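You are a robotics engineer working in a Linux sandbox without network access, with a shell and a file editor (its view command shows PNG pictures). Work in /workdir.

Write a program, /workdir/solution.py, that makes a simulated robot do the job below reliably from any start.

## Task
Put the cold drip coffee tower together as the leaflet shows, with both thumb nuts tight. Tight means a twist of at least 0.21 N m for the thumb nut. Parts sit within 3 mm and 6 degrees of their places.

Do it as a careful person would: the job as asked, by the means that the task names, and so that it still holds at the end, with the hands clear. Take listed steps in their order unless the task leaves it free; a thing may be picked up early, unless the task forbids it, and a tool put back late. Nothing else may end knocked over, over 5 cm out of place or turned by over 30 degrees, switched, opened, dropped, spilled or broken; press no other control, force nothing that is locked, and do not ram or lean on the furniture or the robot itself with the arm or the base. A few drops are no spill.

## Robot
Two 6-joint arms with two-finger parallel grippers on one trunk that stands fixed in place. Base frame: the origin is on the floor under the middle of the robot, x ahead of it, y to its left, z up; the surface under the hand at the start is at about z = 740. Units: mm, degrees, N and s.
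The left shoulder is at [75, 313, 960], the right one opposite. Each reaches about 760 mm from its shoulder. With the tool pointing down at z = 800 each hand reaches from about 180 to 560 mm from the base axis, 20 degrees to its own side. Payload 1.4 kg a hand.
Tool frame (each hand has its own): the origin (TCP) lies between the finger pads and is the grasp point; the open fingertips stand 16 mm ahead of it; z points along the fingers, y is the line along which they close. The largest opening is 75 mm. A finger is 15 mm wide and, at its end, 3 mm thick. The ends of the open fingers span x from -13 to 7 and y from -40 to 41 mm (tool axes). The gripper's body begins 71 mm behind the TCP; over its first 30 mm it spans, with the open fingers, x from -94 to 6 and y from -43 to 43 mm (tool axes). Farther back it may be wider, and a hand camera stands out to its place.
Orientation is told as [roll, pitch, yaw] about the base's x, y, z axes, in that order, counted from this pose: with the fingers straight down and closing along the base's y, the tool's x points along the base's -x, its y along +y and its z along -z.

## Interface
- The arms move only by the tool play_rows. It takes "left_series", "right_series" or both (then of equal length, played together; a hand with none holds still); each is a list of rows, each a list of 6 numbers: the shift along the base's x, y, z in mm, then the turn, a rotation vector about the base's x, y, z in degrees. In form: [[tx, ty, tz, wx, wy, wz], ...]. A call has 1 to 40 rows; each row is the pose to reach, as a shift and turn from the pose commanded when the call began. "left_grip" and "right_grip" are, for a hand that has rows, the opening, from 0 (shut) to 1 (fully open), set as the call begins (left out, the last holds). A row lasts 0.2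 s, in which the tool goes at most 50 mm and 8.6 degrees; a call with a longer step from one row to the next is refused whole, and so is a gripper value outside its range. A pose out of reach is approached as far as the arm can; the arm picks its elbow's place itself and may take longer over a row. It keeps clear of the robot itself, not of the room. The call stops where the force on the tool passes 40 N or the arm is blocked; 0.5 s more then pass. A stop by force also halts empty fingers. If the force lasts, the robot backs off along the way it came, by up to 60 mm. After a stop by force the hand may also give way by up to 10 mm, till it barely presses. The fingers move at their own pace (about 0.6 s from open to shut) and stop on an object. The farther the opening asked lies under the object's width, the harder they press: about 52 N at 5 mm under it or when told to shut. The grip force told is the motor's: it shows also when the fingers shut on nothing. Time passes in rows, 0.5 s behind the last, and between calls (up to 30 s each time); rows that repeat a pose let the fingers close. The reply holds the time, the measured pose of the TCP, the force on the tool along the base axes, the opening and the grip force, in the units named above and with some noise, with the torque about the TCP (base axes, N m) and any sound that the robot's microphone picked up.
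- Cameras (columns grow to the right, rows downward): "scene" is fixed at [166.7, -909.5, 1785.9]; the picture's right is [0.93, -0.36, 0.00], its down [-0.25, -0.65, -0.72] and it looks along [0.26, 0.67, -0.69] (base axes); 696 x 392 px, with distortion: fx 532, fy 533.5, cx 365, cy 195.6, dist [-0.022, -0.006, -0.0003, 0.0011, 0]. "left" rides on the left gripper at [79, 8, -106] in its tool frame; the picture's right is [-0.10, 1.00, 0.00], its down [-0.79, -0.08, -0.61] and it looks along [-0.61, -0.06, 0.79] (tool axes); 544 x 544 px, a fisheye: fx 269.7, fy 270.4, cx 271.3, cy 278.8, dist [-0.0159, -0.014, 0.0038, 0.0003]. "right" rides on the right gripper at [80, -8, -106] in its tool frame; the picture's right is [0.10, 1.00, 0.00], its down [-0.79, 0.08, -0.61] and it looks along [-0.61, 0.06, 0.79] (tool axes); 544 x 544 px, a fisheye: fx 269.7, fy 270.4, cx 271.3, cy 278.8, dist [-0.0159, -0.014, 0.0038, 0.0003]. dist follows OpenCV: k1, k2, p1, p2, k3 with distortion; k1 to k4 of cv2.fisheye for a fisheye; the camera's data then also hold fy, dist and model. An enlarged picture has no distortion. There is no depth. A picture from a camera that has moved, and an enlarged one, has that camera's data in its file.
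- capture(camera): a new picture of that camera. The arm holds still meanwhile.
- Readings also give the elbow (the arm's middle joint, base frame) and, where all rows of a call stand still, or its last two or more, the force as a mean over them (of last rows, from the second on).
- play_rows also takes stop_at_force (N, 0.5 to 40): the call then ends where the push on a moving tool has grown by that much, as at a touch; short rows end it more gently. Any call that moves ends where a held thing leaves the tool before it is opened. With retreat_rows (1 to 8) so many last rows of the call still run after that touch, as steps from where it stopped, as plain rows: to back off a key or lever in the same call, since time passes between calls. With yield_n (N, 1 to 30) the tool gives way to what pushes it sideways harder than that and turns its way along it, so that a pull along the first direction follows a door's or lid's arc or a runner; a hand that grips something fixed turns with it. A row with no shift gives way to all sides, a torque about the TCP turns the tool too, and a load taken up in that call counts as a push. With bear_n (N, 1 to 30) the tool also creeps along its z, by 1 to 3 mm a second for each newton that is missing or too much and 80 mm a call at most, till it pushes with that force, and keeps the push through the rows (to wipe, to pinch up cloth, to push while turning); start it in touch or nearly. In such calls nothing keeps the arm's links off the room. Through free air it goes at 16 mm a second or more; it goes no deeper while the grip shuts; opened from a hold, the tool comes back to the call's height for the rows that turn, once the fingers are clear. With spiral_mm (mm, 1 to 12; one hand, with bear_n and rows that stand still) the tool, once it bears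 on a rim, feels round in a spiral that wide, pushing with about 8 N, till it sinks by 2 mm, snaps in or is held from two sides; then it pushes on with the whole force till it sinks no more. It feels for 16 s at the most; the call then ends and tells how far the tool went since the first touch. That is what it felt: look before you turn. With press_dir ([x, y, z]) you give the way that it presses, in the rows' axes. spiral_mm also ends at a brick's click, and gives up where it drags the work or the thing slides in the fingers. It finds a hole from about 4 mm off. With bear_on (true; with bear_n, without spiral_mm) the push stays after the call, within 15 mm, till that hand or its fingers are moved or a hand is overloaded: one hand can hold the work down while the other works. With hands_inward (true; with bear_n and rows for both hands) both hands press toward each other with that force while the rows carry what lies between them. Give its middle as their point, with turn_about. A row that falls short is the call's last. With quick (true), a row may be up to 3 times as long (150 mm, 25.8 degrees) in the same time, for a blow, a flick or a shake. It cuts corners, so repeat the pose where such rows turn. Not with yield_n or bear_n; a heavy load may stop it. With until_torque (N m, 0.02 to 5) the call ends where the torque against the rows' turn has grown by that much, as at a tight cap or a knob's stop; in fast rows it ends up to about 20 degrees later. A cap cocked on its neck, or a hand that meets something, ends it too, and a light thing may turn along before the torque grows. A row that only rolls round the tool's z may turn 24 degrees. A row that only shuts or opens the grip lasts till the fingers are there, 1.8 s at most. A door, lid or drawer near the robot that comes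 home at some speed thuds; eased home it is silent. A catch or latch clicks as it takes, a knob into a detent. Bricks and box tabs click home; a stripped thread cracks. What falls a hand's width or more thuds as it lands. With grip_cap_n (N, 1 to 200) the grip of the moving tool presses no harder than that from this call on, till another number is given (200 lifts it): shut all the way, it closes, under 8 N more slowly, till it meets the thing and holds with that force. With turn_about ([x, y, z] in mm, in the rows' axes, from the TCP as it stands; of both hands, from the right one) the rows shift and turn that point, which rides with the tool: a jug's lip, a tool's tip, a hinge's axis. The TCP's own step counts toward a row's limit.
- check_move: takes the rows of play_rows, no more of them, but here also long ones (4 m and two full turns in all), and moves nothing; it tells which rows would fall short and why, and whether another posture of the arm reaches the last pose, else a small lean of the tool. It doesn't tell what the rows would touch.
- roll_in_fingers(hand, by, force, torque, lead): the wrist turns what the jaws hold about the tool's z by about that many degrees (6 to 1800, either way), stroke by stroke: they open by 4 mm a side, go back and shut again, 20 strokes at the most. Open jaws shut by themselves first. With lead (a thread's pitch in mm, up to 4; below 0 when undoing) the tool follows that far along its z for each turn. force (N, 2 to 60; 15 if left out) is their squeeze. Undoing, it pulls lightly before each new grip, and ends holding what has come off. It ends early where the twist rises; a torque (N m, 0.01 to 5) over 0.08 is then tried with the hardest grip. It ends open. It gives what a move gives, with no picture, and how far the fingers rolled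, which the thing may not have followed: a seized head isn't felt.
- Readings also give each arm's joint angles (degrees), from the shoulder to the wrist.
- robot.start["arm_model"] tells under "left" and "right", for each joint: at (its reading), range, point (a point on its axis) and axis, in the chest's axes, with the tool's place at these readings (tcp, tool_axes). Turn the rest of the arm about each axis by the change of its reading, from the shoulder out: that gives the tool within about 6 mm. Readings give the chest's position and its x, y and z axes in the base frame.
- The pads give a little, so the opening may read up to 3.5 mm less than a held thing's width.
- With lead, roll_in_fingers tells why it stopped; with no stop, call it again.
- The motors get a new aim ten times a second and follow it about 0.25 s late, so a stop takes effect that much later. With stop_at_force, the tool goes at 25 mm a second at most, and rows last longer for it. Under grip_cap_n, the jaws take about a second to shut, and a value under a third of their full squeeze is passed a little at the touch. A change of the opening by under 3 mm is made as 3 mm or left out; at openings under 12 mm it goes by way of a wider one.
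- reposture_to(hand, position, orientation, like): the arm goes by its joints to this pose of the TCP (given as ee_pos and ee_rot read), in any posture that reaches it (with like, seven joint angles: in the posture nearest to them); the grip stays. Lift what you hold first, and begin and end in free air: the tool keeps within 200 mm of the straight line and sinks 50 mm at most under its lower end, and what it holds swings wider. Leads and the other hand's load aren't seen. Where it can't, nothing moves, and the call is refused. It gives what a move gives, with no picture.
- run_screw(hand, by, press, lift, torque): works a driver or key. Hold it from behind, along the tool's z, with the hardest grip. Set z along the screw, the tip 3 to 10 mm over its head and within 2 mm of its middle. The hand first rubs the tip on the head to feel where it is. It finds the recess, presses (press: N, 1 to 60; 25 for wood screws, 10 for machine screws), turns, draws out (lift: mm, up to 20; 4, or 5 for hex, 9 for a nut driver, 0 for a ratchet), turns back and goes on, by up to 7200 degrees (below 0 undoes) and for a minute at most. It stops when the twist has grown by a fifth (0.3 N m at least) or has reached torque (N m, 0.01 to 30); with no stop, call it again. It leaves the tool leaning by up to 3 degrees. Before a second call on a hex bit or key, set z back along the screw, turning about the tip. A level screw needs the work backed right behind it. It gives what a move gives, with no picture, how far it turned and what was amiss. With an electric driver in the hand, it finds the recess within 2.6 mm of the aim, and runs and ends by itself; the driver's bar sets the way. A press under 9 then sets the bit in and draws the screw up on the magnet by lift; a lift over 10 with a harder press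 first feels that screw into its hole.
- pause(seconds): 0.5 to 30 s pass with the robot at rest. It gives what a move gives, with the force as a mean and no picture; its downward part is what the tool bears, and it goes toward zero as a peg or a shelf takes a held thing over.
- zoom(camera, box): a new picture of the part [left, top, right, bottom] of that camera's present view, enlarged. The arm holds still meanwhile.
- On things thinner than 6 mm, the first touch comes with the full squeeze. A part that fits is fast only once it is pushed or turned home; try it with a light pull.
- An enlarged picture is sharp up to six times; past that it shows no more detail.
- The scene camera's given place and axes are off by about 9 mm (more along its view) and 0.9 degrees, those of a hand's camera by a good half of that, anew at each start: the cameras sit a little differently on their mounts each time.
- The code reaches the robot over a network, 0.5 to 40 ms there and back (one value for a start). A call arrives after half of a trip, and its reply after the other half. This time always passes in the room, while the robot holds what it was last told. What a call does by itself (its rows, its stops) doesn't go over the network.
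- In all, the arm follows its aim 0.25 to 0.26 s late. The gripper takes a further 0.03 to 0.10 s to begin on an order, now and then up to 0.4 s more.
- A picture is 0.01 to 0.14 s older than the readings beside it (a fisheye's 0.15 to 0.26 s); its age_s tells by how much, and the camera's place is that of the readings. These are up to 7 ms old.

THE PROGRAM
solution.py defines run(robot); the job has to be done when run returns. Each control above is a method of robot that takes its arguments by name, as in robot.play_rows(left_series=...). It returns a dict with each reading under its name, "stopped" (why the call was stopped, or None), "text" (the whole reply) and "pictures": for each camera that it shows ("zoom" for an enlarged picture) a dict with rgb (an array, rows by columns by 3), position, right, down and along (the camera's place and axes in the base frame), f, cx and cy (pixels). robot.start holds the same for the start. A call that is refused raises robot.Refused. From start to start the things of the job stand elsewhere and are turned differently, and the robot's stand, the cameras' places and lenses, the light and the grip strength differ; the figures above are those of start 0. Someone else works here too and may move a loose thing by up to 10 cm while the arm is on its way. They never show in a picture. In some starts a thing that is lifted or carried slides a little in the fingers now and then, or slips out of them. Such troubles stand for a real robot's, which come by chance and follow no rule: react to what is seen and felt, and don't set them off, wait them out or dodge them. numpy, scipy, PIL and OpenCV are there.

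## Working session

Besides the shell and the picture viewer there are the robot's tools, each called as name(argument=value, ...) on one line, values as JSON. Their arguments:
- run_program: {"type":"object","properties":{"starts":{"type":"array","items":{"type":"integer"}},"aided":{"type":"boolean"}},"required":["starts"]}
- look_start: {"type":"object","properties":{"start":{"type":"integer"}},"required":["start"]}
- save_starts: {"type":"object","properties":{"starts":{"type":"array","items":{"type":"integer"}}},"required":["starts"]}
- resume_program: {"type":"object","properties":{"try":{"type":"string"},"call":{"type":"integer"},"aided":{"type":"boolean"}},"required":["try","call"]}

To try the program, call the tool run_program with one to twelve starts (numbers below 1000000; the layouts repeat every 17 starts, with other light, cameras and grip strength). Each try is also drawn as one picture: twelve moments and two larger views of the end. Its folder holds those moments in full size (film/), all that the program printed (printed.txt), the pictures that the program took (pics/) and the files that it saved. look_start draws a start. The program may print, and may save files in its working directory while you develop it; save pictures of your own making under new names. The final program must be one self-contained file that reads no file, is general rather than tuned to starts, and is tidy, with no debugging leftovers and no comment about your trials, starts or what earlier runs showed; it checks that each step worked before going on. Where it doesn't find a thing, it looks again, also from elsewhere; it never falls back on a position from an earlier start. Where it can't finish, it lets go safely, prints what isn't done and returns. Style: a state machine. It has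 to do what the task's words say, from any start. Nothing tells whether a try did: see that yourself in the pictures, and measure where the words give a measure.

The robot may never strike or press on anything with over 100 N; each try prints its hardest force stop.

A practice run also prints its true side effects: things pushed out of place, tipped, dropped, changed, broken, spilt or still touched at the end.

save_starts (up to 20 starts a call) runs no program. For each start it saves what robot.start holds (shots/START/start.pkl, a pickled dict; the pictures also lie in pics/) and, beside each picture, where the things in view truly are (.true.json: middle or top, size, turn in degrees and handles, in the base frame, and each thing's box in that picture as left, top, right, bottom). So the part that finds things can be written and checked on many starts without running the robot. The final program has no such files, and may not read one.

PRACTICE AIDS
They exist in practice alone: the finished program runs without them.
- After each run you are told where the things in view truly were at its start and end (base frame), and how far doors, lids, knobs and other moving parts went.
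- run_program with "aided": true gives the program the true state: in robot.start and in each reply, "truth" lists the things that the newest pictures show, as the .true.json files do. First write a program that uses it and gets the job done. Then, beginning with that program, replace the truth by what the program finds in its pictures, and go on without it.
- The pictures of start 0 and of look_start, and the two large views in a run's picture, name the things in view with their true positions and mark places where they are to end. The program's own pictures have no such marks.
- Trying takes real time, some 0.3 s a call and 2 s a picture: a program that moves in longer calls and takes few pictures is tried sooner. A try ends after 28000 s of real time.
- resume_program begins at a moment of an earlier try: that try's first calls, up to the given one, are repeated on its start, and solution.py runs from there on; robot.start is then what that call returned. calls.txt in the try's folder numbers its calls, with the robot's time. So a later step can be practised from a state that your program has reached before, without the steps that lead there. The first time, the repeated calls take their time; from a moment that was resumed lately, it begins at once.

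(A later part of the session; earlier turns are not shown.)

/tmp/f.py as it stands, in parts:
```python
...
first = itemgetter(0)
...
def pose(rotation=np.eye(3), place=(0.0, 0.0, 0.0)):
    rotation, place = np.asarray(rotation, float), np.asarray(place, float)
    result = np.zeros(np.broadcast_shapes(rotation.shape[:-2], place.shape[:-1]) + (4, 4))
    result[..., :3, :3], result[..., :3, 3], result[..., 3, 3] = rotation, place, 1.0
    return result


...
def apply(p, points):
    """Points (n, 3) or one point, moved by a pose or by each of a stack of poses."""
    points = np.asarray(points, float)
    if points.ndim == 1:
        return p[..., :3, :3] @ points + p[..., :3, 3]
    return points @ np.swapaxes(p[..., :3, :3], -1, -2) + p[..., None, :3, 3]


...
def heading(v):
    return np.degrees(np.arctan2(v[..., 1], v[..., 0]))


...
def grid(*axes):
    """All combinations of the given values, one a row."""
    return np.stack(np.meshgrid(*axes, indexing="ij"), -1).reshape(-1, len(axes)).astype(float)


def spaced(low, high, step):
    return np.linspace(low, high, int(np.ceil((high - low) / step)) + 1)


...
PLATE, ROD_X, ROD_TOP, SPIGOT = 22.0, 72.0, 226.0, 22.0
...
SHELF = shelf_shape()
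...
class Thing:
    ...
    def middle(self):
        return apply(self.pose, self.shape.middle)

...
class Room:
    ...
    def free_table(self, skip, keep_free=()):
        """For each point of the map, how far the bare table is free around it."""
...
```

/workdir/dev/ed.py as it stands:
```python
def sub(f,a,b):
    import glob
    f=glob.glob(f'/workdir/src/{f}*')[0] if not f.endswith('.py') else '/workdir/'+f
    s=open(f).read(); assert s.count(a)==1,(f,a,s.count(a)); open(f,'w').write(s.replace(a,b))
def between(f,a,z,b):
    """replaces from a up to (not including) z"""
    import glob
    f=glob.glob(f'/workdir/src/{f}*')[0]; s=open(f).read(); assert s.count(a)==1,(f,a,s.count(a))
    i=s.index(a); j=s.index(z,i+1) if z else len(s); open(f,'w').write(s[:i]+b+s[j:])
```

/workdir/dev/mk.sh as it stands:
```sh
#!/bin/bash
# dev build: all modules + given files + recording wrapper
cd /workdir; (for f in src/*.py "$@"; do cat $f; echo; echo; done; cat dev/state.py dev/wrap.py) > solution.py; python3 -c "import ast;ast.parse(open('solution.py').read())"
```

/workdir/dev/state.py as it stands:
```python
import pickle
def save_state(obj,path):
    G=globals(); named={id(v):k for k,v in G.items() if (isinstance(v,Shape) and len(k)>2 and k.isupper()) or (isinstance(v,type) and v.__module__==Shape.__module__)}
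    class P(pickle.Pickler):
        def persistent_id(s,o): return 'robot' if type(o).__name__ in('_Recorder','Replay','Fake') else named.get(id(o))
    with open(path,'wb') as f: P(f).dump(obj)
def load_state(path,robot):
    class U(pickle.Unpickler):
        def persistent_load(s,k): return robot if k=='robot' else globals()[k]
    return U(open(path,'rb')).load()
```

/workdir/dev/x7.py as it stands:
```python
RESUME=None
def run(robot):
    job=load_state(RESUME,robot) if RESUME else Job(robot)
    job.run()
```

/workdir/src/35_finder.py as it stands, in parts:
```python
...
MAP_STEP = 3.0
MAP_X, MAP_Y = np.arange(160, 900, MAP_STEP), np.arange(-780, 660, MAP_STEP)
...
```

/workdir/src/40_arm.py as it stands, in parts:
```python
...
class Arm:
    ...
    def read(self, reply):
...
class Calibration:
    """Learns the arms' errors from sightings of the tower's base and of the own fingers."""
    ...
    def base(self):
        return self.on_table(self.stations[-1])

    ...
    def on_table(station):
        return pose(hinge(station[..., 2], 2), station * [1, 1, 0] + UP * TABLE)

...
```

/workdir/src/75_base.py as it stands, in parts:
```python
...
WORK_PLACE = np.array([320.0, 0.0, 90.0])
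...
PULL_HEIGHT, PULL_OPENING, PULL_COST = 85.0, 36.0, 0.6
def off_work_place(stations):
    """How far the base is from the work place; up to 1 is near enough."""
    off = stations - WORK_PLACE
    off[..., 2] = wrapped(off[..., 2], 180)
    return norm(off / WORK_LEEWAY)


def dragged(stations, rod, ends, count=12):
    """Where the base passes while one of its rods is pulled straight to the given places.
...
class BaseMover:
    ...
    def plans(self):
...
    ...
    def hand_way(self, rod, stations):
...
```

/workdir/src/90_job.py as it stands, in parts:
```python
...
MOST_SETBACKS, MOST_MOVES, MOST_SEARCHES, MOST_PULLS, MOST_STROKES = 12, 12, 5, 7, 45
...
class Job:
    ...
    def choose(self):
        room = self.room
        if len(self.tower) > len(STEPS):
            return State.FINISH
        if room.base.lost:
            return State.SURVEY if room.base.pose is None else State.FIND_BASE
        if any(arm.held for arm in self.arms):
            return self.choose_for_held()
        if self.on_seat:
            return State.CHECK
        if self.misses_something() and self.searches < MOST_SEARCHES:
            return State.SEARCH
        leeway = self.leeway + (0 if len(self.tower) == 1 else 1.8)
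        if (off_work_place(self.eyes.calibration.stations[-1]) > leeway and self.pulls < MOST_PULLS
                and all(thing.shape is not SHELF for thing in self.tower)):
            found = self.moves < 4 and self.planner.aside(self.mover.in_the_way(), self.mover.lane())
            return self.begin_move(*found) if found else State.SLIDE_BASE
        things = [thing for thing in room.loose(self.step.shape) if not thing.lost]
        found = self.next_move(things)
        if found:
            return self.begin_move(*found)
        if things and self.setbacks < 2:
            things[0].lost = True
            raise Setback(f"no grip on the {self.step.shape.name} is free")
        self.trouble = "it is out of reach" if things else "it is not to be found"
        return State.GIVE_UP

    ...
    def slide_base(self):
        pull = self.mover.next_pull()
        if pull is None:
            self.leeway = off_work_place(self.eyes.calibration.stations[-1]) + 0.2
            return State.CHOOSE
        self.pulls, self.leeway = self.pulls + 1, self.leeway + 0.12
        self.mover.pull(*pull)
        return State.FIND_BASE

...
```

View /workdir/runs/046_start81/film.png

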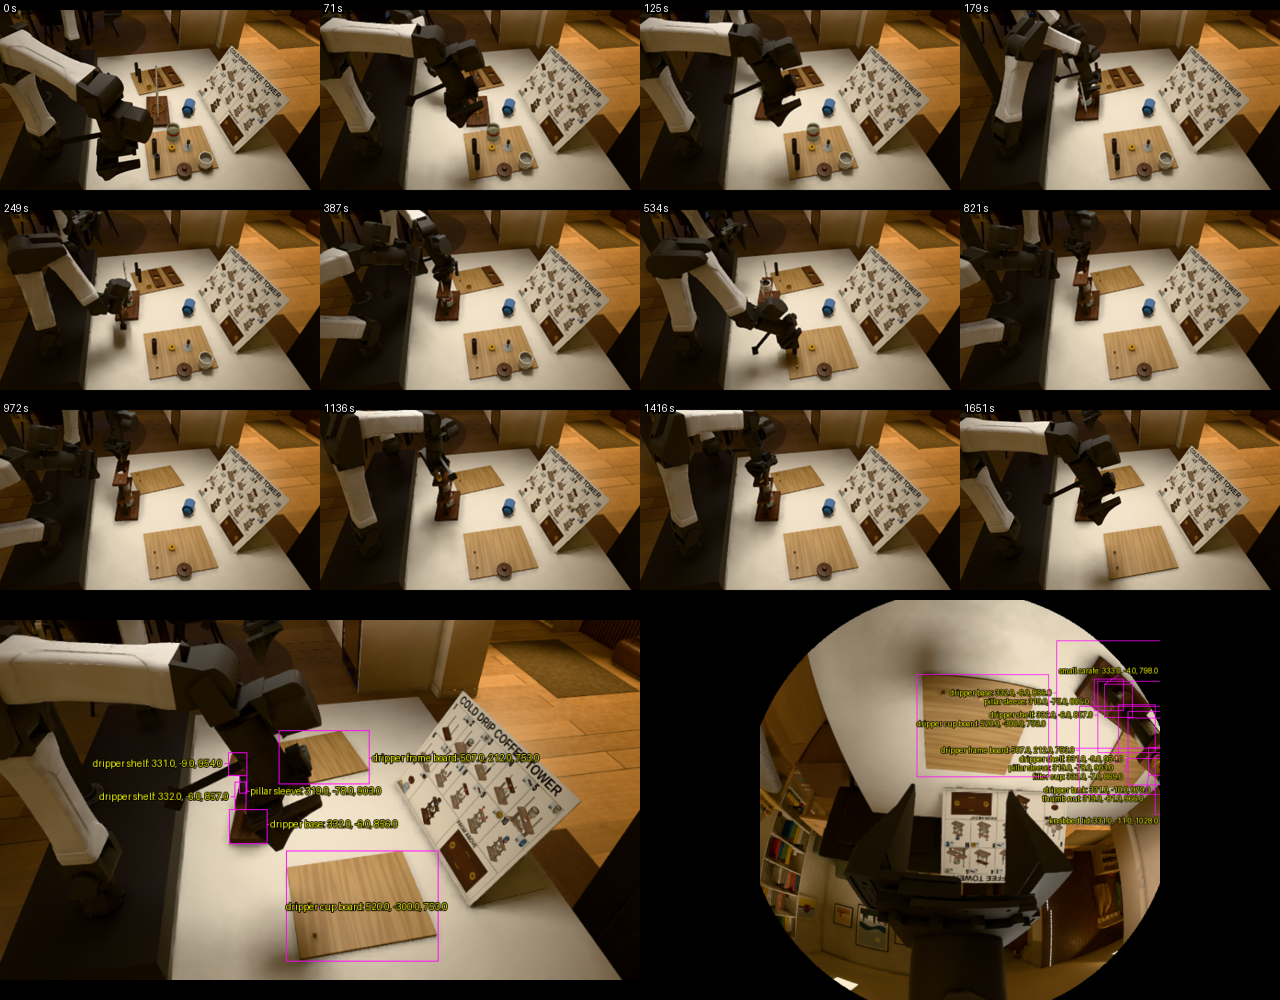

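```bash
cd /workdir && cat src/75_base.py; cat dev/tb.py; grep -n "pull\|boards" runs/046_start61/log.txt | head; grep "got clear" runs/046_start81/log.txt runs/046_start61/log.txt | cut -d: -f2
```

```text
# ----------------------------------------------------------------------------------------------
# Sliding the base to where both arms can work on the top of the tower.
# ----------------------------------------------------------------------------------------------

WORK_PLACE = np.array([320.0, 0.0, 90.0])
WORK_LEEWAY = np.array([18.0, 22.0, 9.0])
TRAIL = 132.0
PULL_HEIGHT, PULL_OPENING, PULL_COST = 85.0, 36.0, 0.6


def off_work_place(stations):
    """How far the base is from the work place; up to 1 is near enough."""
    off = stations - WORK_PLACE
    off[..., 2] = wrapped(off[..., 2], 180)
    return norm(off / WORK_LEEWAY)


def dragged(stations, rod, ends, count=12):
    """Where the base passes while one of its rods is pulled straight to the given places.

    A point near the other rod trails behind. Also tells how much of the way is a push.
    """
    way = hinge(stations[..., 2], 2)[..., :2, 0] * rod
    start = stations[..., :2] + ROD_X * way
    step, passed, pushed = (ends - start) / count, [], 0.0
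    for i in range(1, count + 1):
        pushed = pushed + np.maximum(-dot(step, way), 0)
        way = unit(way * TRAIL + step)
        passed.append(np.concatenate([start + i * step - ROD_X * way,
                                      heading(way * rod)[..., None]], -1))
    return np.stack(passed, -2), pushed


class BaseMover:
    def __init__(self, room, hands):
        self.room, self.hands = room, hands

    def lane(self):
        """Points around all that the base covers now, on its way and at the work place."""
        corners = grid([-1, 1], [-1, 1], [0])
        return np.vstack([apply(self.room.base.pose, corners * [110, 65, 0]),
                          apply(Calibration.on_table(WORK_PLACE), corners * [140, 95, 0])])

    def in_the_way(self):
        """The loose things on the bare table in the base's lane."""
        room, hull = self.room, ConvexHull(self.lane()[:, :2]).equations
        return [thing for thing in room.lying_about() for skin in [apply(thing.pose, thing.shape.skin)]
                if room.floor(thing.middle[None], -10)[0] == TABLE
                and (skin[:, :2] @ hull[:, :2].T + hull[:, 2]).max(1).min() < 0]

    def plans(self):
        """Plans of one or two pulls that are worth while, the best first.

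        A pull is a rod and the stations that the base passes.
        """
        room, base = self.room, self.room.base
        tower = [thing for thing in room.things if thing is base or thing.fitted]
        free = room.free_table(tower).reshape(len(MAP_X), len(MAP_Y))
        rim = np.array([p for p in grid(spaced(-100, 100, 25), spaced(-55, 55, 28), [0])
                        if abs(p[0]) == 100 or abs(p[1]) == 55])

        def cost(passed, pushed):
            cells = (apply(Calibration.on_table(passed[..., 1::2, :]), rim)[..., :2]
                     - [MAP_X[0], MAP_Y[0]]) / MAP_STEP
            i, j = np.moveaxis(np.clip(cells, 0, np.array(free.shape) - 1).astype(int), -1, 0)
            return (np.maximum(20 - free[i, j].min(-1), 0) ** 2).sum(-1) / 150 + pushed / 60

        here = np.r_[base.pose[:2, 3], heading(base.pose[:3, 0])]
        firsts = grid(spaced(260, 420, 10), spaced(-156, 156, 12))
        seconds = firsts[(abs(abs(firsts) - [WORK_PLACE[0] - 10, ROD_X]) < [35, 40]).all(1)]
        found = []
        for rod in (1, -1):
            for passed, pushed in zip(*dragged(here, rod, firsts)):
                pull, spent = (rod, np.vstack([here, passed])), cost(passed, pushed) + PULL_COST
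                then, pushed = dragged(passed[-1], -rod, seconds)
                rest = cost(then, pushed) + PULL_COST + off_work_place(then[:, -1])
                second = -rod, np.vstack([passed[-1], then[rest.argmin()]])
                found += [(spent + off_work_place(passed[-1]), [pull]), (spent + rest.min(), [pull, second])]
        return [plan for total, plan in sorted(found, key=first) if total < off_work_place(here)]

    def hand_way(self, rod, stations):
        """The arm and the poses of a hand that leads the rod through these stations, or None."""
        places, here = Calibration.on_table(stations), self.room.base.pose
        points, best, way = apply(places, [ROD_X * rod, 0, PULL_HEIGHT]), np.inf, None
        for arm, (at_start, at_end) in product(self.room.arms, grid(*[[0, -20, 20, -40, 40]] * 2)):
            course = heading(points - arm.stand) + np.linspace(at_start, at_end, len(points))
            tools = drawn_back(pose(facing(course, 70), points), 3)
            joints = arm.solve(np.vstack([drawn_back(tools[[0, -1]], 26), tools[::2]]))
            cost = least = strain(joints).max()
            for row, place in zip(joints, np.vstack([places[[0, -1]], places[::2]])):
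                if cost < best:
                    self.room.move_tower(place)
                    gap = Space(self.room, arm, PULL_OPENING, alone=True).gaps(row[None])[0]
                    cost = max(cost, least + 12 / min(gap, 10) if gap > 4 else np.inf)
            if cost < best:
                best, way = cost, (arm, tools)
        self.room.move_tower(here)
        return way

    def next_pull(self):
        return next((plan[0] for plan in self.plans()[:200]
                     if all(self.hand_way(*pull) for pull in plan)), None)

    def pull(self, rod, stations):
        base, (arm, tools) = self.room.base, self.hand_way(rod, stations)
        log('pull', arm.name, rod, stations[0], stations[-1])
        hands, planned = self.hands, base.pose
        hands.park(arm.twin)
        hands.go(arm, drawn_back(tools[0], 30), PULL_OPENING)
        fit = hands.eyes.refit_near(View(arm), base, 8, 0.6)
        hands.eyes.lose_base()
        error = difference(fit.pose, planned, [ROD_X * rod, 0, PULL_HEIGHT])
        log('near', fit.quality, fit.in_sight, error)
        if fit.quality < PLAIN_FIT - 0.08:
            raise Setback("the base is not where it was")
        take = shift(*error[:2], 0) @ tools[0]
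        arm.settle(drawn_back(take, 26), 3)
        arm.settle(take, 3, 1)
        arm.grip(0, grip_cap_n=25)
        log('gripped', arm.opening, difference(arm.tool, take))
        if arm.opening < 3:
            raise Setback("the fingers have missed the rod")
        arm.follow(arm.solve(tools[1:]), 0.25)
        log('pulled', difference(arm.tool, tools[-1]), arm.force)
        arm.slide(nudged(arm.tool, difference(tools[-1], arm.tool) * [1, 1, 0, 0, 0, 0]), 0.2)
        log('pulled', difference(arm.tool, tools[-1]), arm.force, arm.opening)
        arm.slide(arm.tool, 0.3, lag=pushing(0))
        arm.grip(PULL_OPENING, grip_cap_n=200)
        self.room.move_tower(shift(*difference(arm.tool, tools[-1])[:2], 0)
                             @ Calibration.on_table(stations[-1]))
        log('expected', base.pose[:2, 3], heading(base.pose[:3, 0]))
        arm.slide(drawn_back(arm.tool, 26), 0.4)
        arm.slide(raised(arm.tool, 160), 0.7)
        hands.park(arm)
# tb.py: planned pulls of the base for all layouts, with least clearance
sys_argv=__import__('sys').argv; sys_argv[1:]=['none']
exec(open('dev/tp.py').read())
rim=np.array([p for p in grid(spaced(-100,100,5),spaced(-55,55,5),[0]) if abs(p[0])==100 or abs(p[1])==55])
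for n in range(17):
    t0=time.time(); job=world(n,False); room=job.room; out=[]
    for t in job.mover.in_the_way(): t.lost=True
    free=room.free_table([room.base]).reshape(len(MAP_X),len(MAP_Y))
    for k in range(7):
        st=np.r_[room.base.pose[:2,3],heading(room.base.pose[:3,0])]
        if off_work_place(st)<=1+k/8: break
        p=job.mover.next_pull()
        if p is None: out.append(f'stay {off_work_place(st):.1f}'); break
        rod,stations=p
        c=((apply(Calibration.on_table(stations),rim)[...,:2]-[MAP_X[0],MAP_Y[0]])/MAP_STEP).round().astype(int)
        out.append(f'{stations[-1].round()}:{free[c[...,0],c[...,1]].min():.0f}'); room.move_tower(Calibration.on_table(stations[-1]))
    print(n,*out,f'{time.time()-t0:.0f}s',flush=True)
12:[117 34s] boards [531.8   5.5  89.5]
27:[141 74s] boards [531.8   5.5  89.5] [ 523.3 -491.9  102.7]
50:[267 198s] pull left -1 [ 477.9 -244.6   13. ] [ 327.  -182.4  -21.5]
53:[280 220s] pulled [16.3  2.4  1.2 -0.5 -0.4  3.9] [2.5 0.5 0.9]
54:[281 222s] pulled [ 8.7  4.4  0.9 -0.3 -0.6  5.2] [4.4 2.4 1.1] 7.8
564:[1208 971s] pulled 0.71 [-2.1 -1.4 -6. ]
701:[1493 1418s] pulled 2.3 [-1.  -0.4 -9.4]
[265 198s] got clear right 3.91 4.37
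[266 199s] got clear right 3.47 3.83
[267 201s] got clear right 3.28 3.28
[361 282s] got clear right 7.63 16.71
[447 333s] got clear left 8.41 28.38
[524 413s] got clear left 8.8 20.36
[635 464s] got clear right 0.84 18.71
[755 525s] got clear right 7.54 20.44
[869 598s] got clear right 9.42 24.9
[931 628s] got clear left 10.93 32.53
[991 689s] got clear left 11.5 27.26
[1290 1111s] got clear left 11.66 31.82
[1523 1502s] got clear right 11.42 31.65
[1736 1647s] got clear right 10.57 26.7
[382 301s] got clear right 4.13 8.42
[383 303s] got clear right 9.7 28.51
[607 506s] got clear left -2.9 5.7
[689 570s] got clear right 10.77 20.54
[772 620s] got clear right 5.22 17.77
[872 678s] got clear right 7.7 13.23
[930 723s] got clear right 10.44 19.12
[1015 801s] got clear right 6.63 5.4
[1016 802s] got clear right 5.42 6.05
[1017 804s] got clear right 5.72 13.19
[1155 924s] got clear left 10.88 22.64
[1222 978s] got clear left 7.86 25.44
[1225 982s] got clear right 9.23 27.69
[1432 1359s] got clear right 11.91 21.13
[1670 1751s] got clear right 11.31 31.19
[1734 1796s] got clear right 10.87 24.24
[1827 1838s] got clear right 9.75 21.8
```

```bash
cd /workdir && bash dev/at.sh 046_start81 280 400 all | cut -c1-200; cat dev/at.sh
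```

```text
[285 223s] tower left 0.75 0.74 [-0.4 0.6 2.1 0.3 -0.8 0.5]
[285 223s] base left 0.75 0.74 [322.9 7.8 84.4] [-1.5 0 0.7 0.1 -0.5 0.3]
[289 223s] tower right 0.66 0.42 [-1 -4.9 2 -2.1 -0.5 -0.6]
[289 223s] base right 0.66 0.42 [323.6 5.9 83.7] [-1.2 -1.9 1.9 -1.6 -0.4 0.1]
[291 223s] held [0.88, 0.85] [0.75, 0.74] [0.5 -1.7 -5.7 -4.1 -0.2] [0.4 -1.2 1.6] [0.2 -0.8 -1.9] 17.9
[291 223s] line up [-3 0.7 -15.4 3.4 0.1 0]
[299 228s] tower left 0.75 0.73 [-1.2 2.6 -0.4 0.2 -0.4 0.9]
[299 228s] base left 0.75 0.73 [322.5 8.5 84.3] [-0.8 -0.3 -0.3 0.1 -0.3 0.2]
[303 228s] tower right 0.71 0.3 [-0.8 3 1.5 -0.7 -0.3 -0.4]
[303 228s] base right 0.71 0.3 [321.8 8.3 84.1] [-0.3 2.5 0.2 -0.4 -0.1 -0.2]
[305 228s] held [0.87, 0.85] [0.76, 0.72] [0.1 2 1.3 0 0.1] [0.1 -4.3 -0.1] [-0.2 -0.2 -1.5] 17.9
[305 228s] line up [-0.9 2.9 -0.1 0.2 -0.3 0]
[310 230s] tower left 0.75 0.7 [-0.6 -0.2 -0.3 0.1 -0.3 0.4]
[310 230s] base left 0.75 0.7 [321.3 8.2 84.2] [-0.6 -0.2 -0.2 0.1 -0.2 0.2]
[314 230s] tower right 0.69 0.3 [0.2 3.9 0.6 0.3 -0.1 -0.3]
[314 230s] base right 0.69 0.3 [320.8 8.5 84.1] [0.1 3 0.3 0.2 0 -0.2]
[316 230s] held [0.86, 0.83] [0.76, 0.78] [0.2 1 0.5 0.1 -0.1] [0 -5.4 -0.6] [-0.7 0.3 -0.5] 17.9
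[316 230s] line up [0.7 0.1 0.9 0.2 -0.1 0]
[316 230s] -- INSERT
[317 232s] down 3 [0.7 -0.9 3.9] [-0.7 0.1 -1.2 0 0.7 0.2] [-0.7 0.5 -0.4] 17.9
[318 233s] down 0 [0.4 -0.1 2] [-0.6 -0.4 -2 0.1 0.8 0.2] [-1.2 -0.7 -0.7] 17.9
[319 234s] down -4 [0.2 0.4 -2] [-0.2 -0.5 -2 0.1 1 0.2] [0.1 0 1.1] 17.9
[320 236s] down -9 [0.6 -0.8 -8] [-1.2 -0.7 -1 0.1 0.9 0.3] [-0.8 0.2 0.9] 17.9
[322 238s] down -14 [0 -0.8 -13] [-0.2 -0.2 -1 0.1 0.3 -0.1] [-0.1 -0.3 -1] 18.6
[323 239s] down -19 [0.1 -1.3 -17.6] [-0.7 -0.1 -1.4 0.1 0.5 0.1] [-0.1 0.6 -0.1] 18.6
[324 241s] down -26 [0.1 -0.9 -24.7] [-0.7 0.3 -1.2 0.1 0.3 0] [0.6 0 0.4] 18.6
[325 244s] down -70.5 [0.7 -1.6 -67.6] [-0.9 -0.3 -2.9 0 0.8 0.1] [0.6 -0.1 0.3] 18.6
[326 246s] down -115.0 [1.6 -3.7 -111.3] [-2.7 -1.1 -3.6 0 1 -0.1] [0.6 -0.7 1.6] 18.2
[327 249s] down -159.5 [2.9 -5.6 -154.4] [-3.8 -2.3 -5.1 -0.3 1.5 -0.3] [1.4 0.9 1.1] 18.2
[328 252s] down -209 [4.2 -6.4 -202.2] [-3.8 -3.5 -6.7 -0.6 2 -0.1] [0.3 2.3 1.7] 18.2
[330 255s] seated [4.2 -5.7 -3.6] [0.1 -0.9 0.9 0.1 -0.3 -0.1] [0.1 -0.5 1.1]
[332 259s] let go [-0.9 -1 1.4 0.1 0.1 0.1]
[332 259s] -- CHECK
[336 259s] tower left 0.72 0.67 [1.7 -2 -0.2 0.5 0.4 0]
[336 259s] base left 0.72 0.67 [321.4 7.8 84.1] [1.1 -1.3 -0.1 0.4 0.3 0]
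[346 259s] tower right 0.47 0.65 [-1.8 -22.5 5.1 2.2 -2 4.5]
[346 259s] base right 0.47 0.65 [319.9 -10.6 88.6] [-2.7 -4.2 1 1.6 -1 -0.1]
[348 259s] over [0.47, 0.77] [1.0, 0.9] [-4.4 0 1.2 2.2 1.4] [-0.5 -1.3 -0.9 0.5 0.6]
[348 259s] check sleeve 0.77 [0.8 3.3 2.9] 1.3
[348 259s] -- CHOOSE
[348 259s] -- TAKE
[348 259s] move sleeve 7.77 [401.6 203.1 792.2] 0.13 to [321.6 61.4 762] 0.0 False
[353 267s] take sleeve left pitch 72.0 0.73 1.0 [-4.1 -0.2 -8 -0.4 -1 -1.6] [-36.5 24.7 159.4 -71.2 -47.6 -21.7]
[356 272s] arrived [-0.3 -0.1 1.2 0.1 -0.2 0.4]
[357 273s] gripped 19.0 [-0.2 0.1 -0.1 0.3 0.3 0]
[358 276s] -- LINE_UP
[361 282s] got clear right 7.63 16.71
[374 289s] tower right 0.71 0.74 [2.9 8.9 0.5 1 -0.2 -5.2]
[374 289s] base right 0.71 0.74 [324.7 -0.9 83.6] [-0.7 -1.2 0 0.4 -0.3 0]
[377 289s] tower left 0.71 0.42 [-5.3 3.8 0.4 0.8 0.7 -0.2]
[377 289s] base left 0.71 0.42 [319.3 2.9 83.3] [1 -0.4 0.7 0.7 0.5 0.1]
[379 289s] held [0.89, 0.81] [0.68, 0.69] [-0.1 0.9 -0.2 0.6 0.2] [0.3 -2.5 0.7] [-2 -1.4 0.2] 19.0
[379 289s] line up [2.3 12.6 -21.1 0.1 -0.1 0]
[387 294s] tower right 0.67 0.74 [4.8 -4.8 0 0.4 -0.3 0.3]
[387 294s] base right 0.67 0.74 [325 -1.1 83.7] [-0.7 -0.8 0 0.3 -0.2 0]
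[391 294s] tower left 0.76 0.45 [-3 -0.1 -1.1 1.2 0.5 -0.3]
[391 294s] base left 0.76 0.45 [324.1 0 83.6] [-0.5 -1.5 -0.6 1 0.2 -0.1]
[393 294s] held [0.88, 0.83] [0.68, 0.73] [-0.1 -3.3 -0.7 -0.1 0.3] [0.1 1.5 1.2] [-1.3 -0.8 -0.4] 19.0
[393 294s] line up [1.9 1.3 -1.9 0.5 0.2 0]
#!/bin/bash
# at.sh run from to [all]: log lines of these calls
f='s\] base [lr]\|s\] tower'; [ -n "$4" ] && f='^$'
awk -F'[][ ]' -v a=$2 -v b=$3 '/^\[[0-9]+ [0-9]+s\]/{n=$2} n>=a && n<=b' /workdir/runs/$1/log.txt | grep -v "$f" | sed 's/  */ /g; s/\[ /[/g; s/ \]/]/g; s/-0\.\([] ]\)/0\1/g; s/\.\([] ]\)/\1/g' | cut -c1-170
```

```bash
cd /workdir && grep -n "def free_table" -B1 -A22 src/50_room.py; grep -n "^MAP" src/*.py; ls runs/046_start61/state_2[6-9]* runs/046_start61/state_3[0-2]*; bash dev/at.sh 046_start61 267 310 all; cat dev/lib.py | head -30; sed -n 1,40p dev/tp.py
```

```text
87-
88:    def free_table(self, skip, keep_free=()):
89-        """For each point of the map, how far the bare table is free around it."""
90-        free = (self.floor(MAP, 0) == TABLE).reshape(len(MAP_X), len(MAP_Y)).astype(np.uint8)
91-        outlines = [apply(thing.pose, thing.shape.skin) for thing in self.standing(skip)]
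92-        for outline in outlines + list(keep_free):
93-            cells = (outline[:, 1::-1] - [MAP_Y[0], MAP_X[0]]) / MAP_STEP
94-            cv2.fillConvexPoly(free, cv2.convexHull(cells.round().astype(np.int32)), 0)
95-        outside, inside = (cv2.distanceTransform(m, cv2.DIST_L2, 3) for m in (free, 1 - free))
96-        return (outside - inside).ravel() * MAP_STEP
97-
98-    def tip_height(self, tool, grip):
99-        """How far the fingertips stay above the table and the boards while they shut."""
100-        half = max(grip.opening, grip.width) / 2 + 3
101-        tips = apply(tool, grid([-5, 6], spaced(-half, half, 12), [FINGER_TIP]))
102-        return (tips[:, 2] - self.floor(tips)).min()
103-
104-
105-def bones(joints, stand):
106-    """The ends of the arm's links, and of the motor that stands out in front of the wrist."""
107-    points, axes = links(joints, stand)
108-    return [*zip(points, points[1:]), (points[3], points[3] - 70 * axes[..., 0])]
109-
110-
src/35_finder.py:18:MAP_STEP = 3.0
src/35_finder.py:19:MAP_X, MAP_Y = np.arange(160, 900, MAP_STEP), np.arange(-780, 660, MAP_STEP)
src/35_finder.py:20:MAP = grid(MAP_X, MAP_Y, [TABLE + 4])
runs/046_start61/state_267.pkl
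runs/046_start61/state_306.pkl
runs/046_start61/state_315.pkl
[267 198s] let go [-0.6 -1.1 2.6 -0.2 -0.1 -0.1]
[267 198s] -- CHOOSE
[267 198s] -- SLIDE_BASE
[267 198s] pull left -1 [477.9 -244.6 13] [327 -182.4 -21.5]
[277 209s] near 0.65 0.72 [-1.2 0.7 -1.5 -0.6 0 0]
[279 213s] gripped 7.8 [-1.5 -0.9 1.3 -0.3 0.2 -0.4]
[280 220s] pulled [16.3 2.4 1.2 -0.5 -0.4 3.9] [2.5 0.5 0.9]
[281 222s] pulled [8.7 4.4 0.9 -0.3 -0.6 5.2] [4.4 2.4 1.1] 7.8
[283 224s] expected [338.4 -177.4] -21.52
[288 234s] -- FIND_BASE
[293 238s] search base left 0.71
[296 238s] base left 0.72 0.85 [349.5 -160.5 -0.9] [0.6 1 0.5 -0.3 0.3 0]
[301 243s] search base right 0.62
[304 243s] base right 0.69 1.0 [347.3 -159.5 -0.9] [0.5 -0.4 0.3 0.3 0.2 0.1]
[306 248s] -- CHOOSE
[306 248s] -- SLIDE_BASE
[306 248s] -- CHOOSE
[306 248s] -- TAKE
[306 248s] move carafe 5.71 [504.5 -366.1 778.8] 13.76 to [347.3 -159.5 762] 0.0 False
[310 253s] take carafe right pitch 40.0 0.64 1.0 [-0.8 -1.8 -0.4 -0.3 -0.6 -0.6] [-5.2 30.2 124.3 -16.4 5.8 -11.4]
import glob,pickle,json,sys,time,os
for _f in sorted(glob.glob('/workdir/src/*.py')): exec(compile(open(_f).read(),_f,'exec'))
exec(compile(open('/workdir/dev/tools.py').read(),'tools','exec'))
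# tp.py: offline planner tests.  tower | layouts | far
exec(open('dev/lib.py').read())
def world(n,move=True):
    st=pickle.load(open(f'/workdir/shots/{n%17}/start.pkl','rb')); job=Job(Fake(st)); room=job.room; rng=np.random.default_rng(n)
    for t in truth_of(n):
        if 'board' in t['name']: room.boards.append(true_pose(t)[1])
    for t in truth_of(n):
        if t['name'] in NAMES:
            SS,p=true_pose(t)
            if t.get('tilt',0)>2:
                p=shift(t['centre'])@spin(t['yaw'] if SS is SHELF else rng.uniform(0,360))@spin(t['tilt'],EY)@shift(0,0,-SS.height/2)
                sk=apply(p,SS.skin); p=raised(p,(room.floor(sk,0)-sk[:,2]).max())
            th=[x for x in room.loose(SS) if x.lost][0]; th.pose,th.lost=p,False
    if move: room.base.pose=shift(320,0,740)@spin(90)
    return job
def fit_on(job,th,goal):
    th.pose=goal.pose; th.lost=False; th.fitted=True; th.in_tower=inverse(job.room.base.pose)@th.pose; job.tower.append(th)
def show(m): return 'NONE' if m is None else f'{m.cost:.0f}'+('' if m.goal.then is None else f'>{angle_between(m.goal.pose[:3,2],UP):.0f}')
if __name__=='__main__' and sys.argv[1]=='tower':
    for a in range(0,181,45):
        for yaw in (50,90,130):
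            job=world(1); c=circle(8)[a//45]*100; job.room.base.pose=shift(320+c[0],c[1],740)@spin(yaw); out=[]
            for t in job.room.things[1:]: t.lost=True
            for step in STEPS:
                th=job.room.loose(step.shape)[0]; g=job.goals()[0]; h=job.planner.holds(th,g)
                best=min(h.items(),key=lambda kv:kv[1][0],default=None)
                out.append(step.shape.name[-5:]+(':--' if best is None else f':{best[1][0]:.0f}'))
                if step.shape is NUT:
                    s=job.turner.stroke(g.arms[0],g.pose[:3,3]); out[-1]+=f'({3*len(s)}@{angle_between(s[0,:3,2],-UP) if len(s) else 0:.0f})'
                fit_on(job,th,g)
            print(c[:2].round(),yaw,*out,flush=True)
if __name__=='__main__' and sys.argv[1]=='far':
    for x,y,yaw in [(720,312,100),(745,312,100),(782,312,100),(800,330,20),(810,300,90),(770,420,60),(740,200,80)]:
        job=world(1); th=max(job.room.loose(SHELF),key=lambda t:t.middle[0]); th.pose=shift(x,y,740)@spin(yaw)
        m=job.planner.straight(th,[Goal(job.room.base.pose@shift(0,0,206),42)]); d=job.planner.drag(th)
        print(x,y,yaw,show(m),m and m.grip.name,d and (round(d.cost),d.grip.name,d.goal.pose[:3,3]))
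def play(job):
    """plans a whole job offline; gives the list of moves"""
    out=[]; job.eyes.calibration.stations=[np.array([320,0,90.])]; job.room.base.lost=False; job.misses_something=lambda:False
    for t in job.room.things[1:]:
```

```bash
cd /workdir && cat dev/tools.py | head -60; cat > /tmp/a.py <<'E'
exec(open('/workdir/dev/lib.py').read())
exec(open('/workdir/dev/state.py').read())
job=load_state('/workdir/runs/046_start61/state_306.pkl',None)
t0=time.time(); pl=job.mover.plans(); print(len(pl),time.time()-t0)
for p in pl[:200:12]:
    print([(r,s[-1].round(),bool(job.mover.hand_way(r,s))) for r,s in p])
n=0
for i,p in enumerate(pl):
    if all(job.mover.hand_way(*q) for q in p): print(i,[(r,s[-1].round()) for r,s in p]); n+=1
    if n>3: break
print([(t.shape.name,t.middle.round()) for t in job.room.things])
E
export OMP_NUM_THREADS=1 OPENBLAS_NUM_THREADS=1; python3 /tmp/a.py
```

```text
from PIL import Image
import pickle,time,json,os
np.set_printoptions(precision=2,suppress=True,linewidth=200)
def draw(view,pic,items,scale=1,gamma=.8):
    im=cv2.resize((255*(pic.rgb/255.)**gamma).astype(np.uint8),None,fx=scale,fy=scale,interpolation=cv2.INTER_CUBIC)
    for shape,X in items:
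        o,_=view.outline(shape,X)
        if len(o.points)==0: continue
        u=(pic.project(apply(view.to_camera,o.points))+.5)*scale-.5
        for p,w in zip(u,o.weight):
            if np.abs(p).max()<5000: cv2.circle(im,(int(p[0]*16),int(p[1]*16)),14,(0,255,0) if w>.6 else (255,0,255),-1,cv2.LINE_AA,4)
    return im
def crop(view,shape,X,size=300,pts=None):
    C=apply(view.to_camera,apply(X,shape.skin if pts is None else pts))
    p=max(view.pictures,key=lambda p:p.shows(p.project(C)).mean()**4*p.focal[0])
    u=p.project(C); u=u[p.shows(u,-60)] if p.shows(u,-60).any() else u; h=(u.max(0)-u.min(0)).max()*.6+3; k=max(1,min(5,int(size/h/2+1))); c=(u.min(0)+u.max(0))/2*k
    return cv2.resize(cv2.getRectSubPix(draw(view,p,[(shape,X)],k),(int(2*h*k),)*2,tuple(c)),(size,size),interpolation=cv2.INTER_AREA)[::-1,::-1].copy()
def label(im,t): cv2.putText(im,t,(3,14),0,.45,(0,0,0),3); cv2.putText(im,t,(3,14),0,.45,(255,255,0),1); return im
def sheet(ims,cols,path='/workdir/dev/m.png'):
    ims=list(ims)+[ims[0]*0]*(-len(ims)%cols)
    Image.fromarray(np.vstack([np.hstack(ims[i:i+cols]) for i in range(0,len(ims),cols)])).save(path)
class Fake:
    class Refused(Exception): pass
    def __init__(s,start): s.start=start
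def reading(hand,M,opening=75):
    e=Rotation.from_matrix(M[:3,:3]@np.diag([-1.,1,-1])).as_euler('xyz',degrees=True)
    return {hand+'_ee_pos':M[:3,3],hand+'_ee_rot':e,hand+'_opening':opening,hand+'_force':[0,0,0]}
class Replay:
    """gives back a recorded try's replies in order"""
    class Refused(Exception): pass
    def __init__(s,run):
        s.dir=f'/workdir/runs/{run}'; st,s.calls=pickle.load(open(s.dir+'/calls.pkl','rb')); s.i=0
        s.files={}
        for f in sorted(os.listdir(s.dir+'/pics'),key=lambda f:(int(f.split('_')[0]),f)):
            if f.endswith('.png'): s.files.setdefault(int(f.split('_')[0]),[]).append(f)
        s.files=dict(zip([0]*bool(st.get('pictures'))+[i+1 for i,c in enumerate(s.calls) if not isinstance(c[2],str) and c[2].get('pictures')],s.files.values()))
        s.start=s.load(st,0)
    def load(s,r,n):
        if r.get('pictures'):
            r=dict(r); r['pictures']={k:{**p,'rgb':np.array(Image.open(s.dir+'/pics/'+[f for f in s.files[n] if n or k in f][0]).convert('RGB'))} for k,p in r['pictures'].items()}
        return r
    def __getattr__(s,name):
        def call(**kw):
            if s.i>=len(s.calls): raise EOFError
            n,k,r=s.calls[s.i]; s.i+=1
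            assert n==name,(s.i,n,name)
            if isinstance(r,str): raise s.Refused(r)
            return s.load(r,s.i)
        return call
def log(*a): pass
NAMES={'dripper base':BASE,'dripper shelf':SHELF,'pillar sleeve':SLEEVE,'thumb nut':NUT,'small carafe':CARAFE,'filter cup':CUP,'dripper tank':TANK,'coffee sieve':SIEVE,'knobbed lid':LID}
def truth_of(layout):
    T={}
    for c in ['scene','left','right']:
        for t in json.load(open(f'/workdir/shots/{layout%17}/pics/000_{c}.true.json'))['things']: T[(t['name'],tuple(t['centre']))]=t
    return list(T.values())
def true_pose(t):
    if 'board' in t['name']: return BOARD,shift(*t['centre'][:2],740)@spin(t['yaw'])
    S=NAMES[t['name']]; return S,shift(t['centre'])@spin(t['yaw'])@shift(0,0,-S.height/2)
def start_view(s,hand):
20 0.6672241687774658
[(1, array([ 228., -157.,    1.]), True), (-1, array([310.,   1., -98.]), False)]
[(1, array([ 229., -157.,   10.]), True), (-1, array([315.,   0., -94.]), False)]
[('base', array([ 347., -159.,  800.])), ('carafe', array([ 505., -366.,  779.])), ('tank', array([ 635., -448.,  794.])), ('shelf', array([531.,   5., 754.])), ('shelf', array([656., 100., 755.])), ('sleeve', array([432.,   5., 791.])), ('sleeve', array([432.,  76., 791.])), ('sleeve', array([ 441., -580.,  793.])), ('sleeve', array([ 428., -513.,  791.])), ('lid', array([ 538., -600.,  766.])), ('thumb nut', array([ 295., -369.,  749.])), ('thumb nut', array([ 487., -489.,  758.])), ('sieve', array([ 406., -387.,  766.])), ('filter cup', array([ 628., -567.,  782.])), ('peg', array([432.,   6., 755.])), ('peg', array([432.,  76., 757.])), ('peg', array([ 441., -580.,  759.])), ('peg', array([ 427., -513.,  757.]))]
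```

```bash
cd /workdir && export OMP_NUM_THREADS=1 OPENBLAS_NUM_THREADS=1; python3 dev/tb.py > /tmp/tb_old.txt 2>&1 & cd /workdir; sleep 5; cp -r src src_046; python3 - <<'E'
exec(open('/workdir/dev/ed.py').read())
between('75',"    def plans(self):","    def hand_way",'''    def room_gauge(self):
        """A function that tells how much free table is around the base at given stations."""
        room = self.room
        tower = [thing for thing in room.things if thing is room.base or thing.fitted]
        free = room.free_table(tower).reshape(len(MAP_X), len(MAP_Y))
        rim = np.array([p for p in grid(spaced(-100, 100, 25), spaced(-55, 55, 28), [0])
                        if abs(p[0]) == 100 or abs(p[1]) == 55])

        def gauge(stations):
            cells = (apply(Calibration.on_table(stations), rim)[..., :2] - [MAP_X[0], MAP_Y[0]]) / MAP_STEP
            i, j = np.moveaxis(np.clip(cells.round(), 0, np.array(free.shape) - 1).astype(int), -1, 0)
            return free[i, j].min(-1)

        return gauge

    @property
    def station(self):
        return np.r_[self.room.base.pose[:2, 3], heading(self.room.base.pose[:3, 0])]

    def misplacement(self):
        """Up to 1 is good enough. A base that is right at a board's edge may be resting on it."""
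        return off_work_place(self.station) + 1.8 * (self.room_gauge()(self.station) < 1)

    def plans(self):
        """Plans of one or two pulls that are worth while, the best first.

        A pull is a rod and the stations that the base passes.
        """
        gauge, here = self.room_gauge(), self.station
        growing = np.minimum(gauge(here) + 3 * np.arange(6), 20)

        def cost(passed, pushed, wanted):
            cramped = np.maximum(wanted - gauge(passed[..., 1::2, :]), 0)
            return PULL_COST + (cramped ** 2).sum(-1) / 150 + pushed / 60

        def left_over(stations):
            return off_work_place(stations) + np.maximum(16 - gauge(stations), 0) / 8

        firsts = grid(spaced(260, 420, 10), spaced(-264, 264, 12))
        seconds = firsts[(abs(abs(firsts) - [WORK_PLACE[0] - 10, ROD_X]) < [35, 40]).all(1)]
        found = []
        for rod in (1, -1):
            for passed, pushed in zip(*dragged(here, rod, firsts)):
                pull, spent = (rod, np.vstack([here, passed])), cost(passed, pushed, growing)
                then, pushed = dragged(passed[-1], -rod, seconds)
                rest = cost(then, pushed, 20) + left_over(then[:, -1])
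                second = -rod, np.vstack([passed[-1], then[rest.argmin()]])
                found += [(spent + left_over(passed[-1]), [pull]), (spent + rest.min(), [pull, second])]
        worth = self.misplacement() + PULL_COST
        return [plan for total, plan in sorted(found, key=first) if total < worth]

''')
sub('90',"""        if (off_work_place(self.eyes.calibration.stations[-1]) > leeway and self.pulls < MOST_PULLS
                and all(thing.shape is not SHELF for thing in self.tower)):
""","""        if (all(thing.shape is not SHELF for thing in self.tower) and self.pulls < MOST_PULLS
                and self.mover.misplacement() > leeway):
""")
sub('90',"self.leeway = off_work_place(self.eyes.calibration.stations[-1]) + 0.2","self.leeway = self.mover.misplacement() + 0.2")
E
cat > /tmp/a.py <<'E'
exec(open('/workdir/dev/lib.py').read())
exec(open('/workdir/dev/state.py').read())
for f in ['046_start61/state_306','046_start61/state_267','046_start81/state_117','046_start81/state_154','046_start81/state_191']:
    job=load_state(f'/workdir/runs/{f}.pkl',None); m=job.mover; g=m.room_gauge()
    t0=time.time(); pl=m.plans(); print(f,m.station,g(m.station),m.misplacement(),len(pl),round(time.time()-t0,1))
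    n=0
    for i,p in enumerate(pl[:200]):
        if all(m.hand_way(*q) for q in p): print('  ',i,[(r,s[-1].round(),g(s)[::2].round()) for r,s in p]); n+=1
        if n>1: break
E
ls runs/046_start81/state_1[0-9][0-9].pkl; python3 /tmp/a.py; wait; cat /tmp/tb_old.txt; python3 dev/tb.py
```

```text
runs/046_start81/state_117.pkl
runs/046_start81/state_154.pkl
runs/046_start81/state_191.pkl
runs/046_start81/state_199.pkl
046_start61/state_306 [ 347.3  -159.47   -0.87] 2.865 12.365759989094894 597 1.3
   0 [(1, array([ 323., -210.,  -49.]), array([ 3., 17., 32., 49., 56., 68., 53.], dtype=float32)), (-1, array([320.,   0., -90.]), array([53., 53., 38., 29., 23., 23., 20.], dtype=float32))]
   1 [(1, array([ 324., -195.,  -39.]), array([ 3., 14., 26., 37., 49., 56., 65.], dtype=float32)), (-1, array([321.,   0., -89.]), array([65., 45., 35., 25., 21., 20., 20.], dtype=float32))]
046_start61/state_267 [ 477.93 -244.62   12.96] 35.2437 16.54947978421181 624 1.3
   0 [(1, array([ 349., -274.,    8.]), array([35., 34., 30., 29., 18., 18., 19.], dtype=float32)), (-1, array([309.,   1., -82.]), array([19., 43., 56., 39., 23., 20., 20.], dtype=float32))]
   1 [(1, array([ 339., -276.,   10.]), array([35., 35., 31., 28., 14., 14., 14.], dtype=float32)), (-1, array([316.,   0., -85.]), array([14., 41., 55., 42., 23., 17., 17.], dtype=float32))]
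046_start81/state_117 [470.18 -53.06  84.57] 22.92 8.706036094833447 404 1.3
   0 [(-1, array([365., -65.,  25.]), array([23., 20., 17., 17., 28., 48., 66.], dtype=float32)), (1, array([310.,   0.,  90.]), array([66., 46., 40., 43., 36., 17., 20.], dtype=float32))]
   1 [(-1, array([375., -54.,  25.]), array([23., 20., 20., 23., 34., 52., 60.], dtype=float32)), (1, array([311.,   0.,  91.]), array([60., 40., 28., 34., 32., 16., 20.], dtype=float32))]
046_start81/state_154 [375.94 -58.58  26.77] 61.407898 8.130344211266108 1081 1.3
   0 [(-1, array([ 323., -146.,   53.]), array([61., 54., 46., 37., 29., 26., 23.], dtype=float32)), (1, array([312.,   0.,  92.]), array([23., 31., 36., 32., 36., 22., 20.], dtype=float32))]
   1 [(-1, array([ 321., -157.,   56.]), array([61., 51., 43., 34., 27., 21., 20.], dtype=float32)), (1, array([312.,   0.,  92.]), array([20., 28., 34., 32., 33., 26., 20.], dtype=float32))]
046_start81/state_191 [322.91   6.57  83.98] -5.73 2.5501692863937575 278 1.3
   0 [(1, array([314.,   0.,  93.]), array([-6., -3.,  6.,  9., 11., 17., 20.], dtype=float32))]
   1 [(1, array([314.,  12.,  93.]), array([-6., -3.,  6.,  7.,  9., 14., 17.], dtype=float32))]
0 [ 350. -103. -146.]:19 [320.   0. -90.]:19 2s
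1 [353. 108. -30.]:20 [320.  -0. -90.]:40 2s
2 [ 348. -101.   36.]:17 [320.   0.  90.]:28 2s
3 [ 363.  -98. -152.]:20 [316. -36. -93.]:14 stay 1.7 2s
4 [361. 142. -11.]:14 [319.  12. -89.]:9 2s
5 [362. -71.  30.]:14 [308. -24.  88.]:7 stay 1.3 2s
6 [354. 110. -28.]:26 [320.  -0. -90.]:53 2s
7 [ 341. -105.   45.]:25 [320.   0.  90.]:28 2s
8 [ 387. -116.  -37.]:14 [288. -49. -80.]:16 [286.   0. -85.]:16 stay 1.9 3s
9 [ 350. -104. -146.]:16 [320.   0. -90.]:16 2s
10 [336.  41. -69.]:34 [320.  -0. -90.]:174 2s
11 [ 365.  -77. -154.]:20 [318.   0. -91.]:17 2s
12 [348. -66.  48.]:40 [320.   0.  90.]:58 2s
13 [384. -63.  27.]:20 [321. -12.  91.]:7 2s
14 [341.  31. 116.]:54 [320.  -0.  90.]:84 2s
15 [351. 106. -32.]:21 [320.  -0. -90.]:18 2s
16 [360.  44. -34.]:17 [309.  -0. -89.]:10 2s
0 [322. 169. 126.]:37 [320.  -0.  90.]:39 3s
1 [340. 129. -33.]:17 [320.  -0. -90.]:33 3s
2 [ 348. -101.   36.]:17 [320.   0.  90.]:28 3s
3 [ 363.  -98. -152.]:20 [316. -36. -93.]:14 stay 1.7 4s
4 [361. 142. -11.]:14 [319.  12. -89.]:9 3s
5 [354. -74.  28.]:14 [ 304. -188.   62.]:18 [302.   0.  91.]:18 4s
6 [342. 132. -30.]:26 [320.  -0. -90.]:57 3s
7 [342. 131. -31.]:57 [320.  -0. -90.]:60 3s
8 [ 348. -179. -160.]:14 [ 328. -209.  175.]:20 [285.   2. 102.]:16 [282. -12.  97.]:16 [285. -12.  94.]:17 [285. -12.  94.]:17 [285. -12.  94.]:17 10s
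9 [ 350. -104. -146.]:16 [320.   0. -90.]:16 3s
10 [336.  41. -69.]:34 [320.  -0. -90.]:174 3s
11 [ 375.  -65. -155.]:26 [320.   0. -90.]:17 3s
12 [ 330. -120.   56.]:40 [320.   0.  90.]:43 3s
13 [384. -63.  27.]:20 [321. -12.  91.]:7 3s
14 [323. 136. 109.]:54 [320.  -0.  90.]:77 3s
15 [351. 106. -32.]:21 [320.  -0. -90.]:18 3s
16 [368.  41. -36.]:17 [311.  12. -91.]:15 3s
```

```bash
cd /workdir && export OMP_NUM_THREADS=1 OPENBLAS_NUM_THREADS=1; python3 - <<'E'
exec(open('/workdir/dev/ed.py').read())
sub('75',"""        worth = self.misplacement() + PULL_COST
        return [plan for total, plan in sorted(found, key=first) if total < worth]
""","""        return [plan for total, plan in sorted(found, key=first) if total < left_over(here)]
""")
sub('75',"""            for passed, pushed in zip(*dragged(here, rod, firsts)):
                pull, spent = (rod, np.vstack([here, passed])), cost(passed, pushed, growing)
""","""            for end, passed, pushed in zip(firsts, *dragged(here, rod, firsts)):
                pull = rod, np.vstack([here, passed])
                spent = cost(passed, pushed, growing) + 1.5 * (abs(end[1]) > 160)
""")
E
python3 /tmp/a.py & python3 dev/tb.py > /tmp/tb_new.txt; wait; diff /tmp/tb_old.txt /tmp/tb_new.txt | sed 's/ [0-9]*s$//' | sort -k2,2n | uniq -u -f1 | grep '^[<>]'
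```

```text
046_start61/state_306 [ 347.3  -159.47   -0.87] 2.865 12.365759989094894 619 1.6
   0 [(1, array([ 323., -210.,  -49.]), array([ 3., 17., 32., 49., 56., 68., 53.], dtype=float32)), (-1, array([320.,   0., -90.]), array([53., 53., 38., 29., 23., 23., 20.], dtype=float32))]
   1 [(1, array([ 324., -195.,  -39.]), array([ 3., 14., 26., 37., 49., 56., 65.], dtype=float32)), (-1, array([321.,   0., -89.]), array([65., 45., 35., 25., 21., 20., 20.], dtype=float32))]
046_start61/state_267 [ 477.93 -244.62   12.96] 35.2437 16.54947978421181 506 1.6
   0 [(-1, array([ 327., -182.,  -22.]), array([35., 40., 40., 38., 53., 50., 47.], dtype=float32)), (1, array([266., -35.,  79.]), array([47., 14., 20., 17., 17., 34., 57.], dtype=float32))]
   1 [(1, array([ 349., -274.,    8.]), array([35., 34., 30., 29., 18., 18., 19.], dtype=float32)), (-1, array([309.,   1., -82.]), array([19., 43., 56., 39., 23., 20., 20.], dtype=float32))]
046_start81/state_117 [470.18 -53.06  84.57] 22.92 8.706036094833447 331 1.6
   0 [(-1, array([365., -65.,  25.]), array([23., 20., 17., 17., 28., 48., 66.], dtype=float32)), (1, array([310.,   0.,  90.]), array([66., 46., 40., 43., 36., 17., 20.], dtype=float32))]
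   1 [(-1, array([375., -54.,  25.]), array([23., 20., 20., 23., 34., 52., 60.], dtype=float32)), (1, array([311.,   0.,  91.]), array([60., 40., 28., 34., 32., 16., 20.], dtype=float32))]
046_start81/state_154 [375.94 -58.58  26.77] 61.407898 8.130344211266108 967 1.5
   0 [(1, array([311., -12.,  91.]), array([61., 45., 35., 43., 40., 24., 23.], dtype=float32))]
   1 [(-1, array([ 342., -106.,   44.]), array([61., 60., 52., 47., 46., 39., 36.], dtype=float32)), (1, array([314.,   0.,  93.]), array([36., 43., 41., 36., 43., 18., 20.], dtype=float32))]
046_start81/state_191 [322.91   6.57  83.98] -5.73 2.5501692863937575 246 1.6
   0 [(1, array([314.,   0.,  93.]), array([-6., -3.,  6.,  9., 11., 17., 20.], dtype=float32))]
   1 [(1, array([314.,  12.,  93.]), array([-6., -3.,  6.,  7.,  9., 14., 17.], dtype=float32))]
< 5 [362. -71.  30.]:14 [308. -24.  88.]:7 stay 1.3
> 5 [354. -74.  28.]:14 [298. -24.  88.]:14 stay 1.7
< 8 [ 387. -116.  -37.]:14 [288. -49. -80.]:16 [286.   0. -85.]:16 stay 1.9
> 8 [ 397. -128.  -38.]:23 [289. -49. -81.]:15 [287. -12. -84.]:16 stay 2.0
< 11 [ 365.  -77. -154.]:20 [318.   0. -91.]:17
> 11 [ 375.  -65. -155.]:26 [320.   0. -90.]:17
< 16 [360.  44. -34.]:17 [309.  -0. -89.]:10
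> 16 [368.  41. -36.]:17 [311.  12. -91.]:15
```

```bash
cd /workdir && python3 dev/final.py /tmp/f.py && bash dev/mk.sh dev/x7.py
```

```text
undefined set()
never used set() set() set() set()
3017 lines; 0 over 110
```

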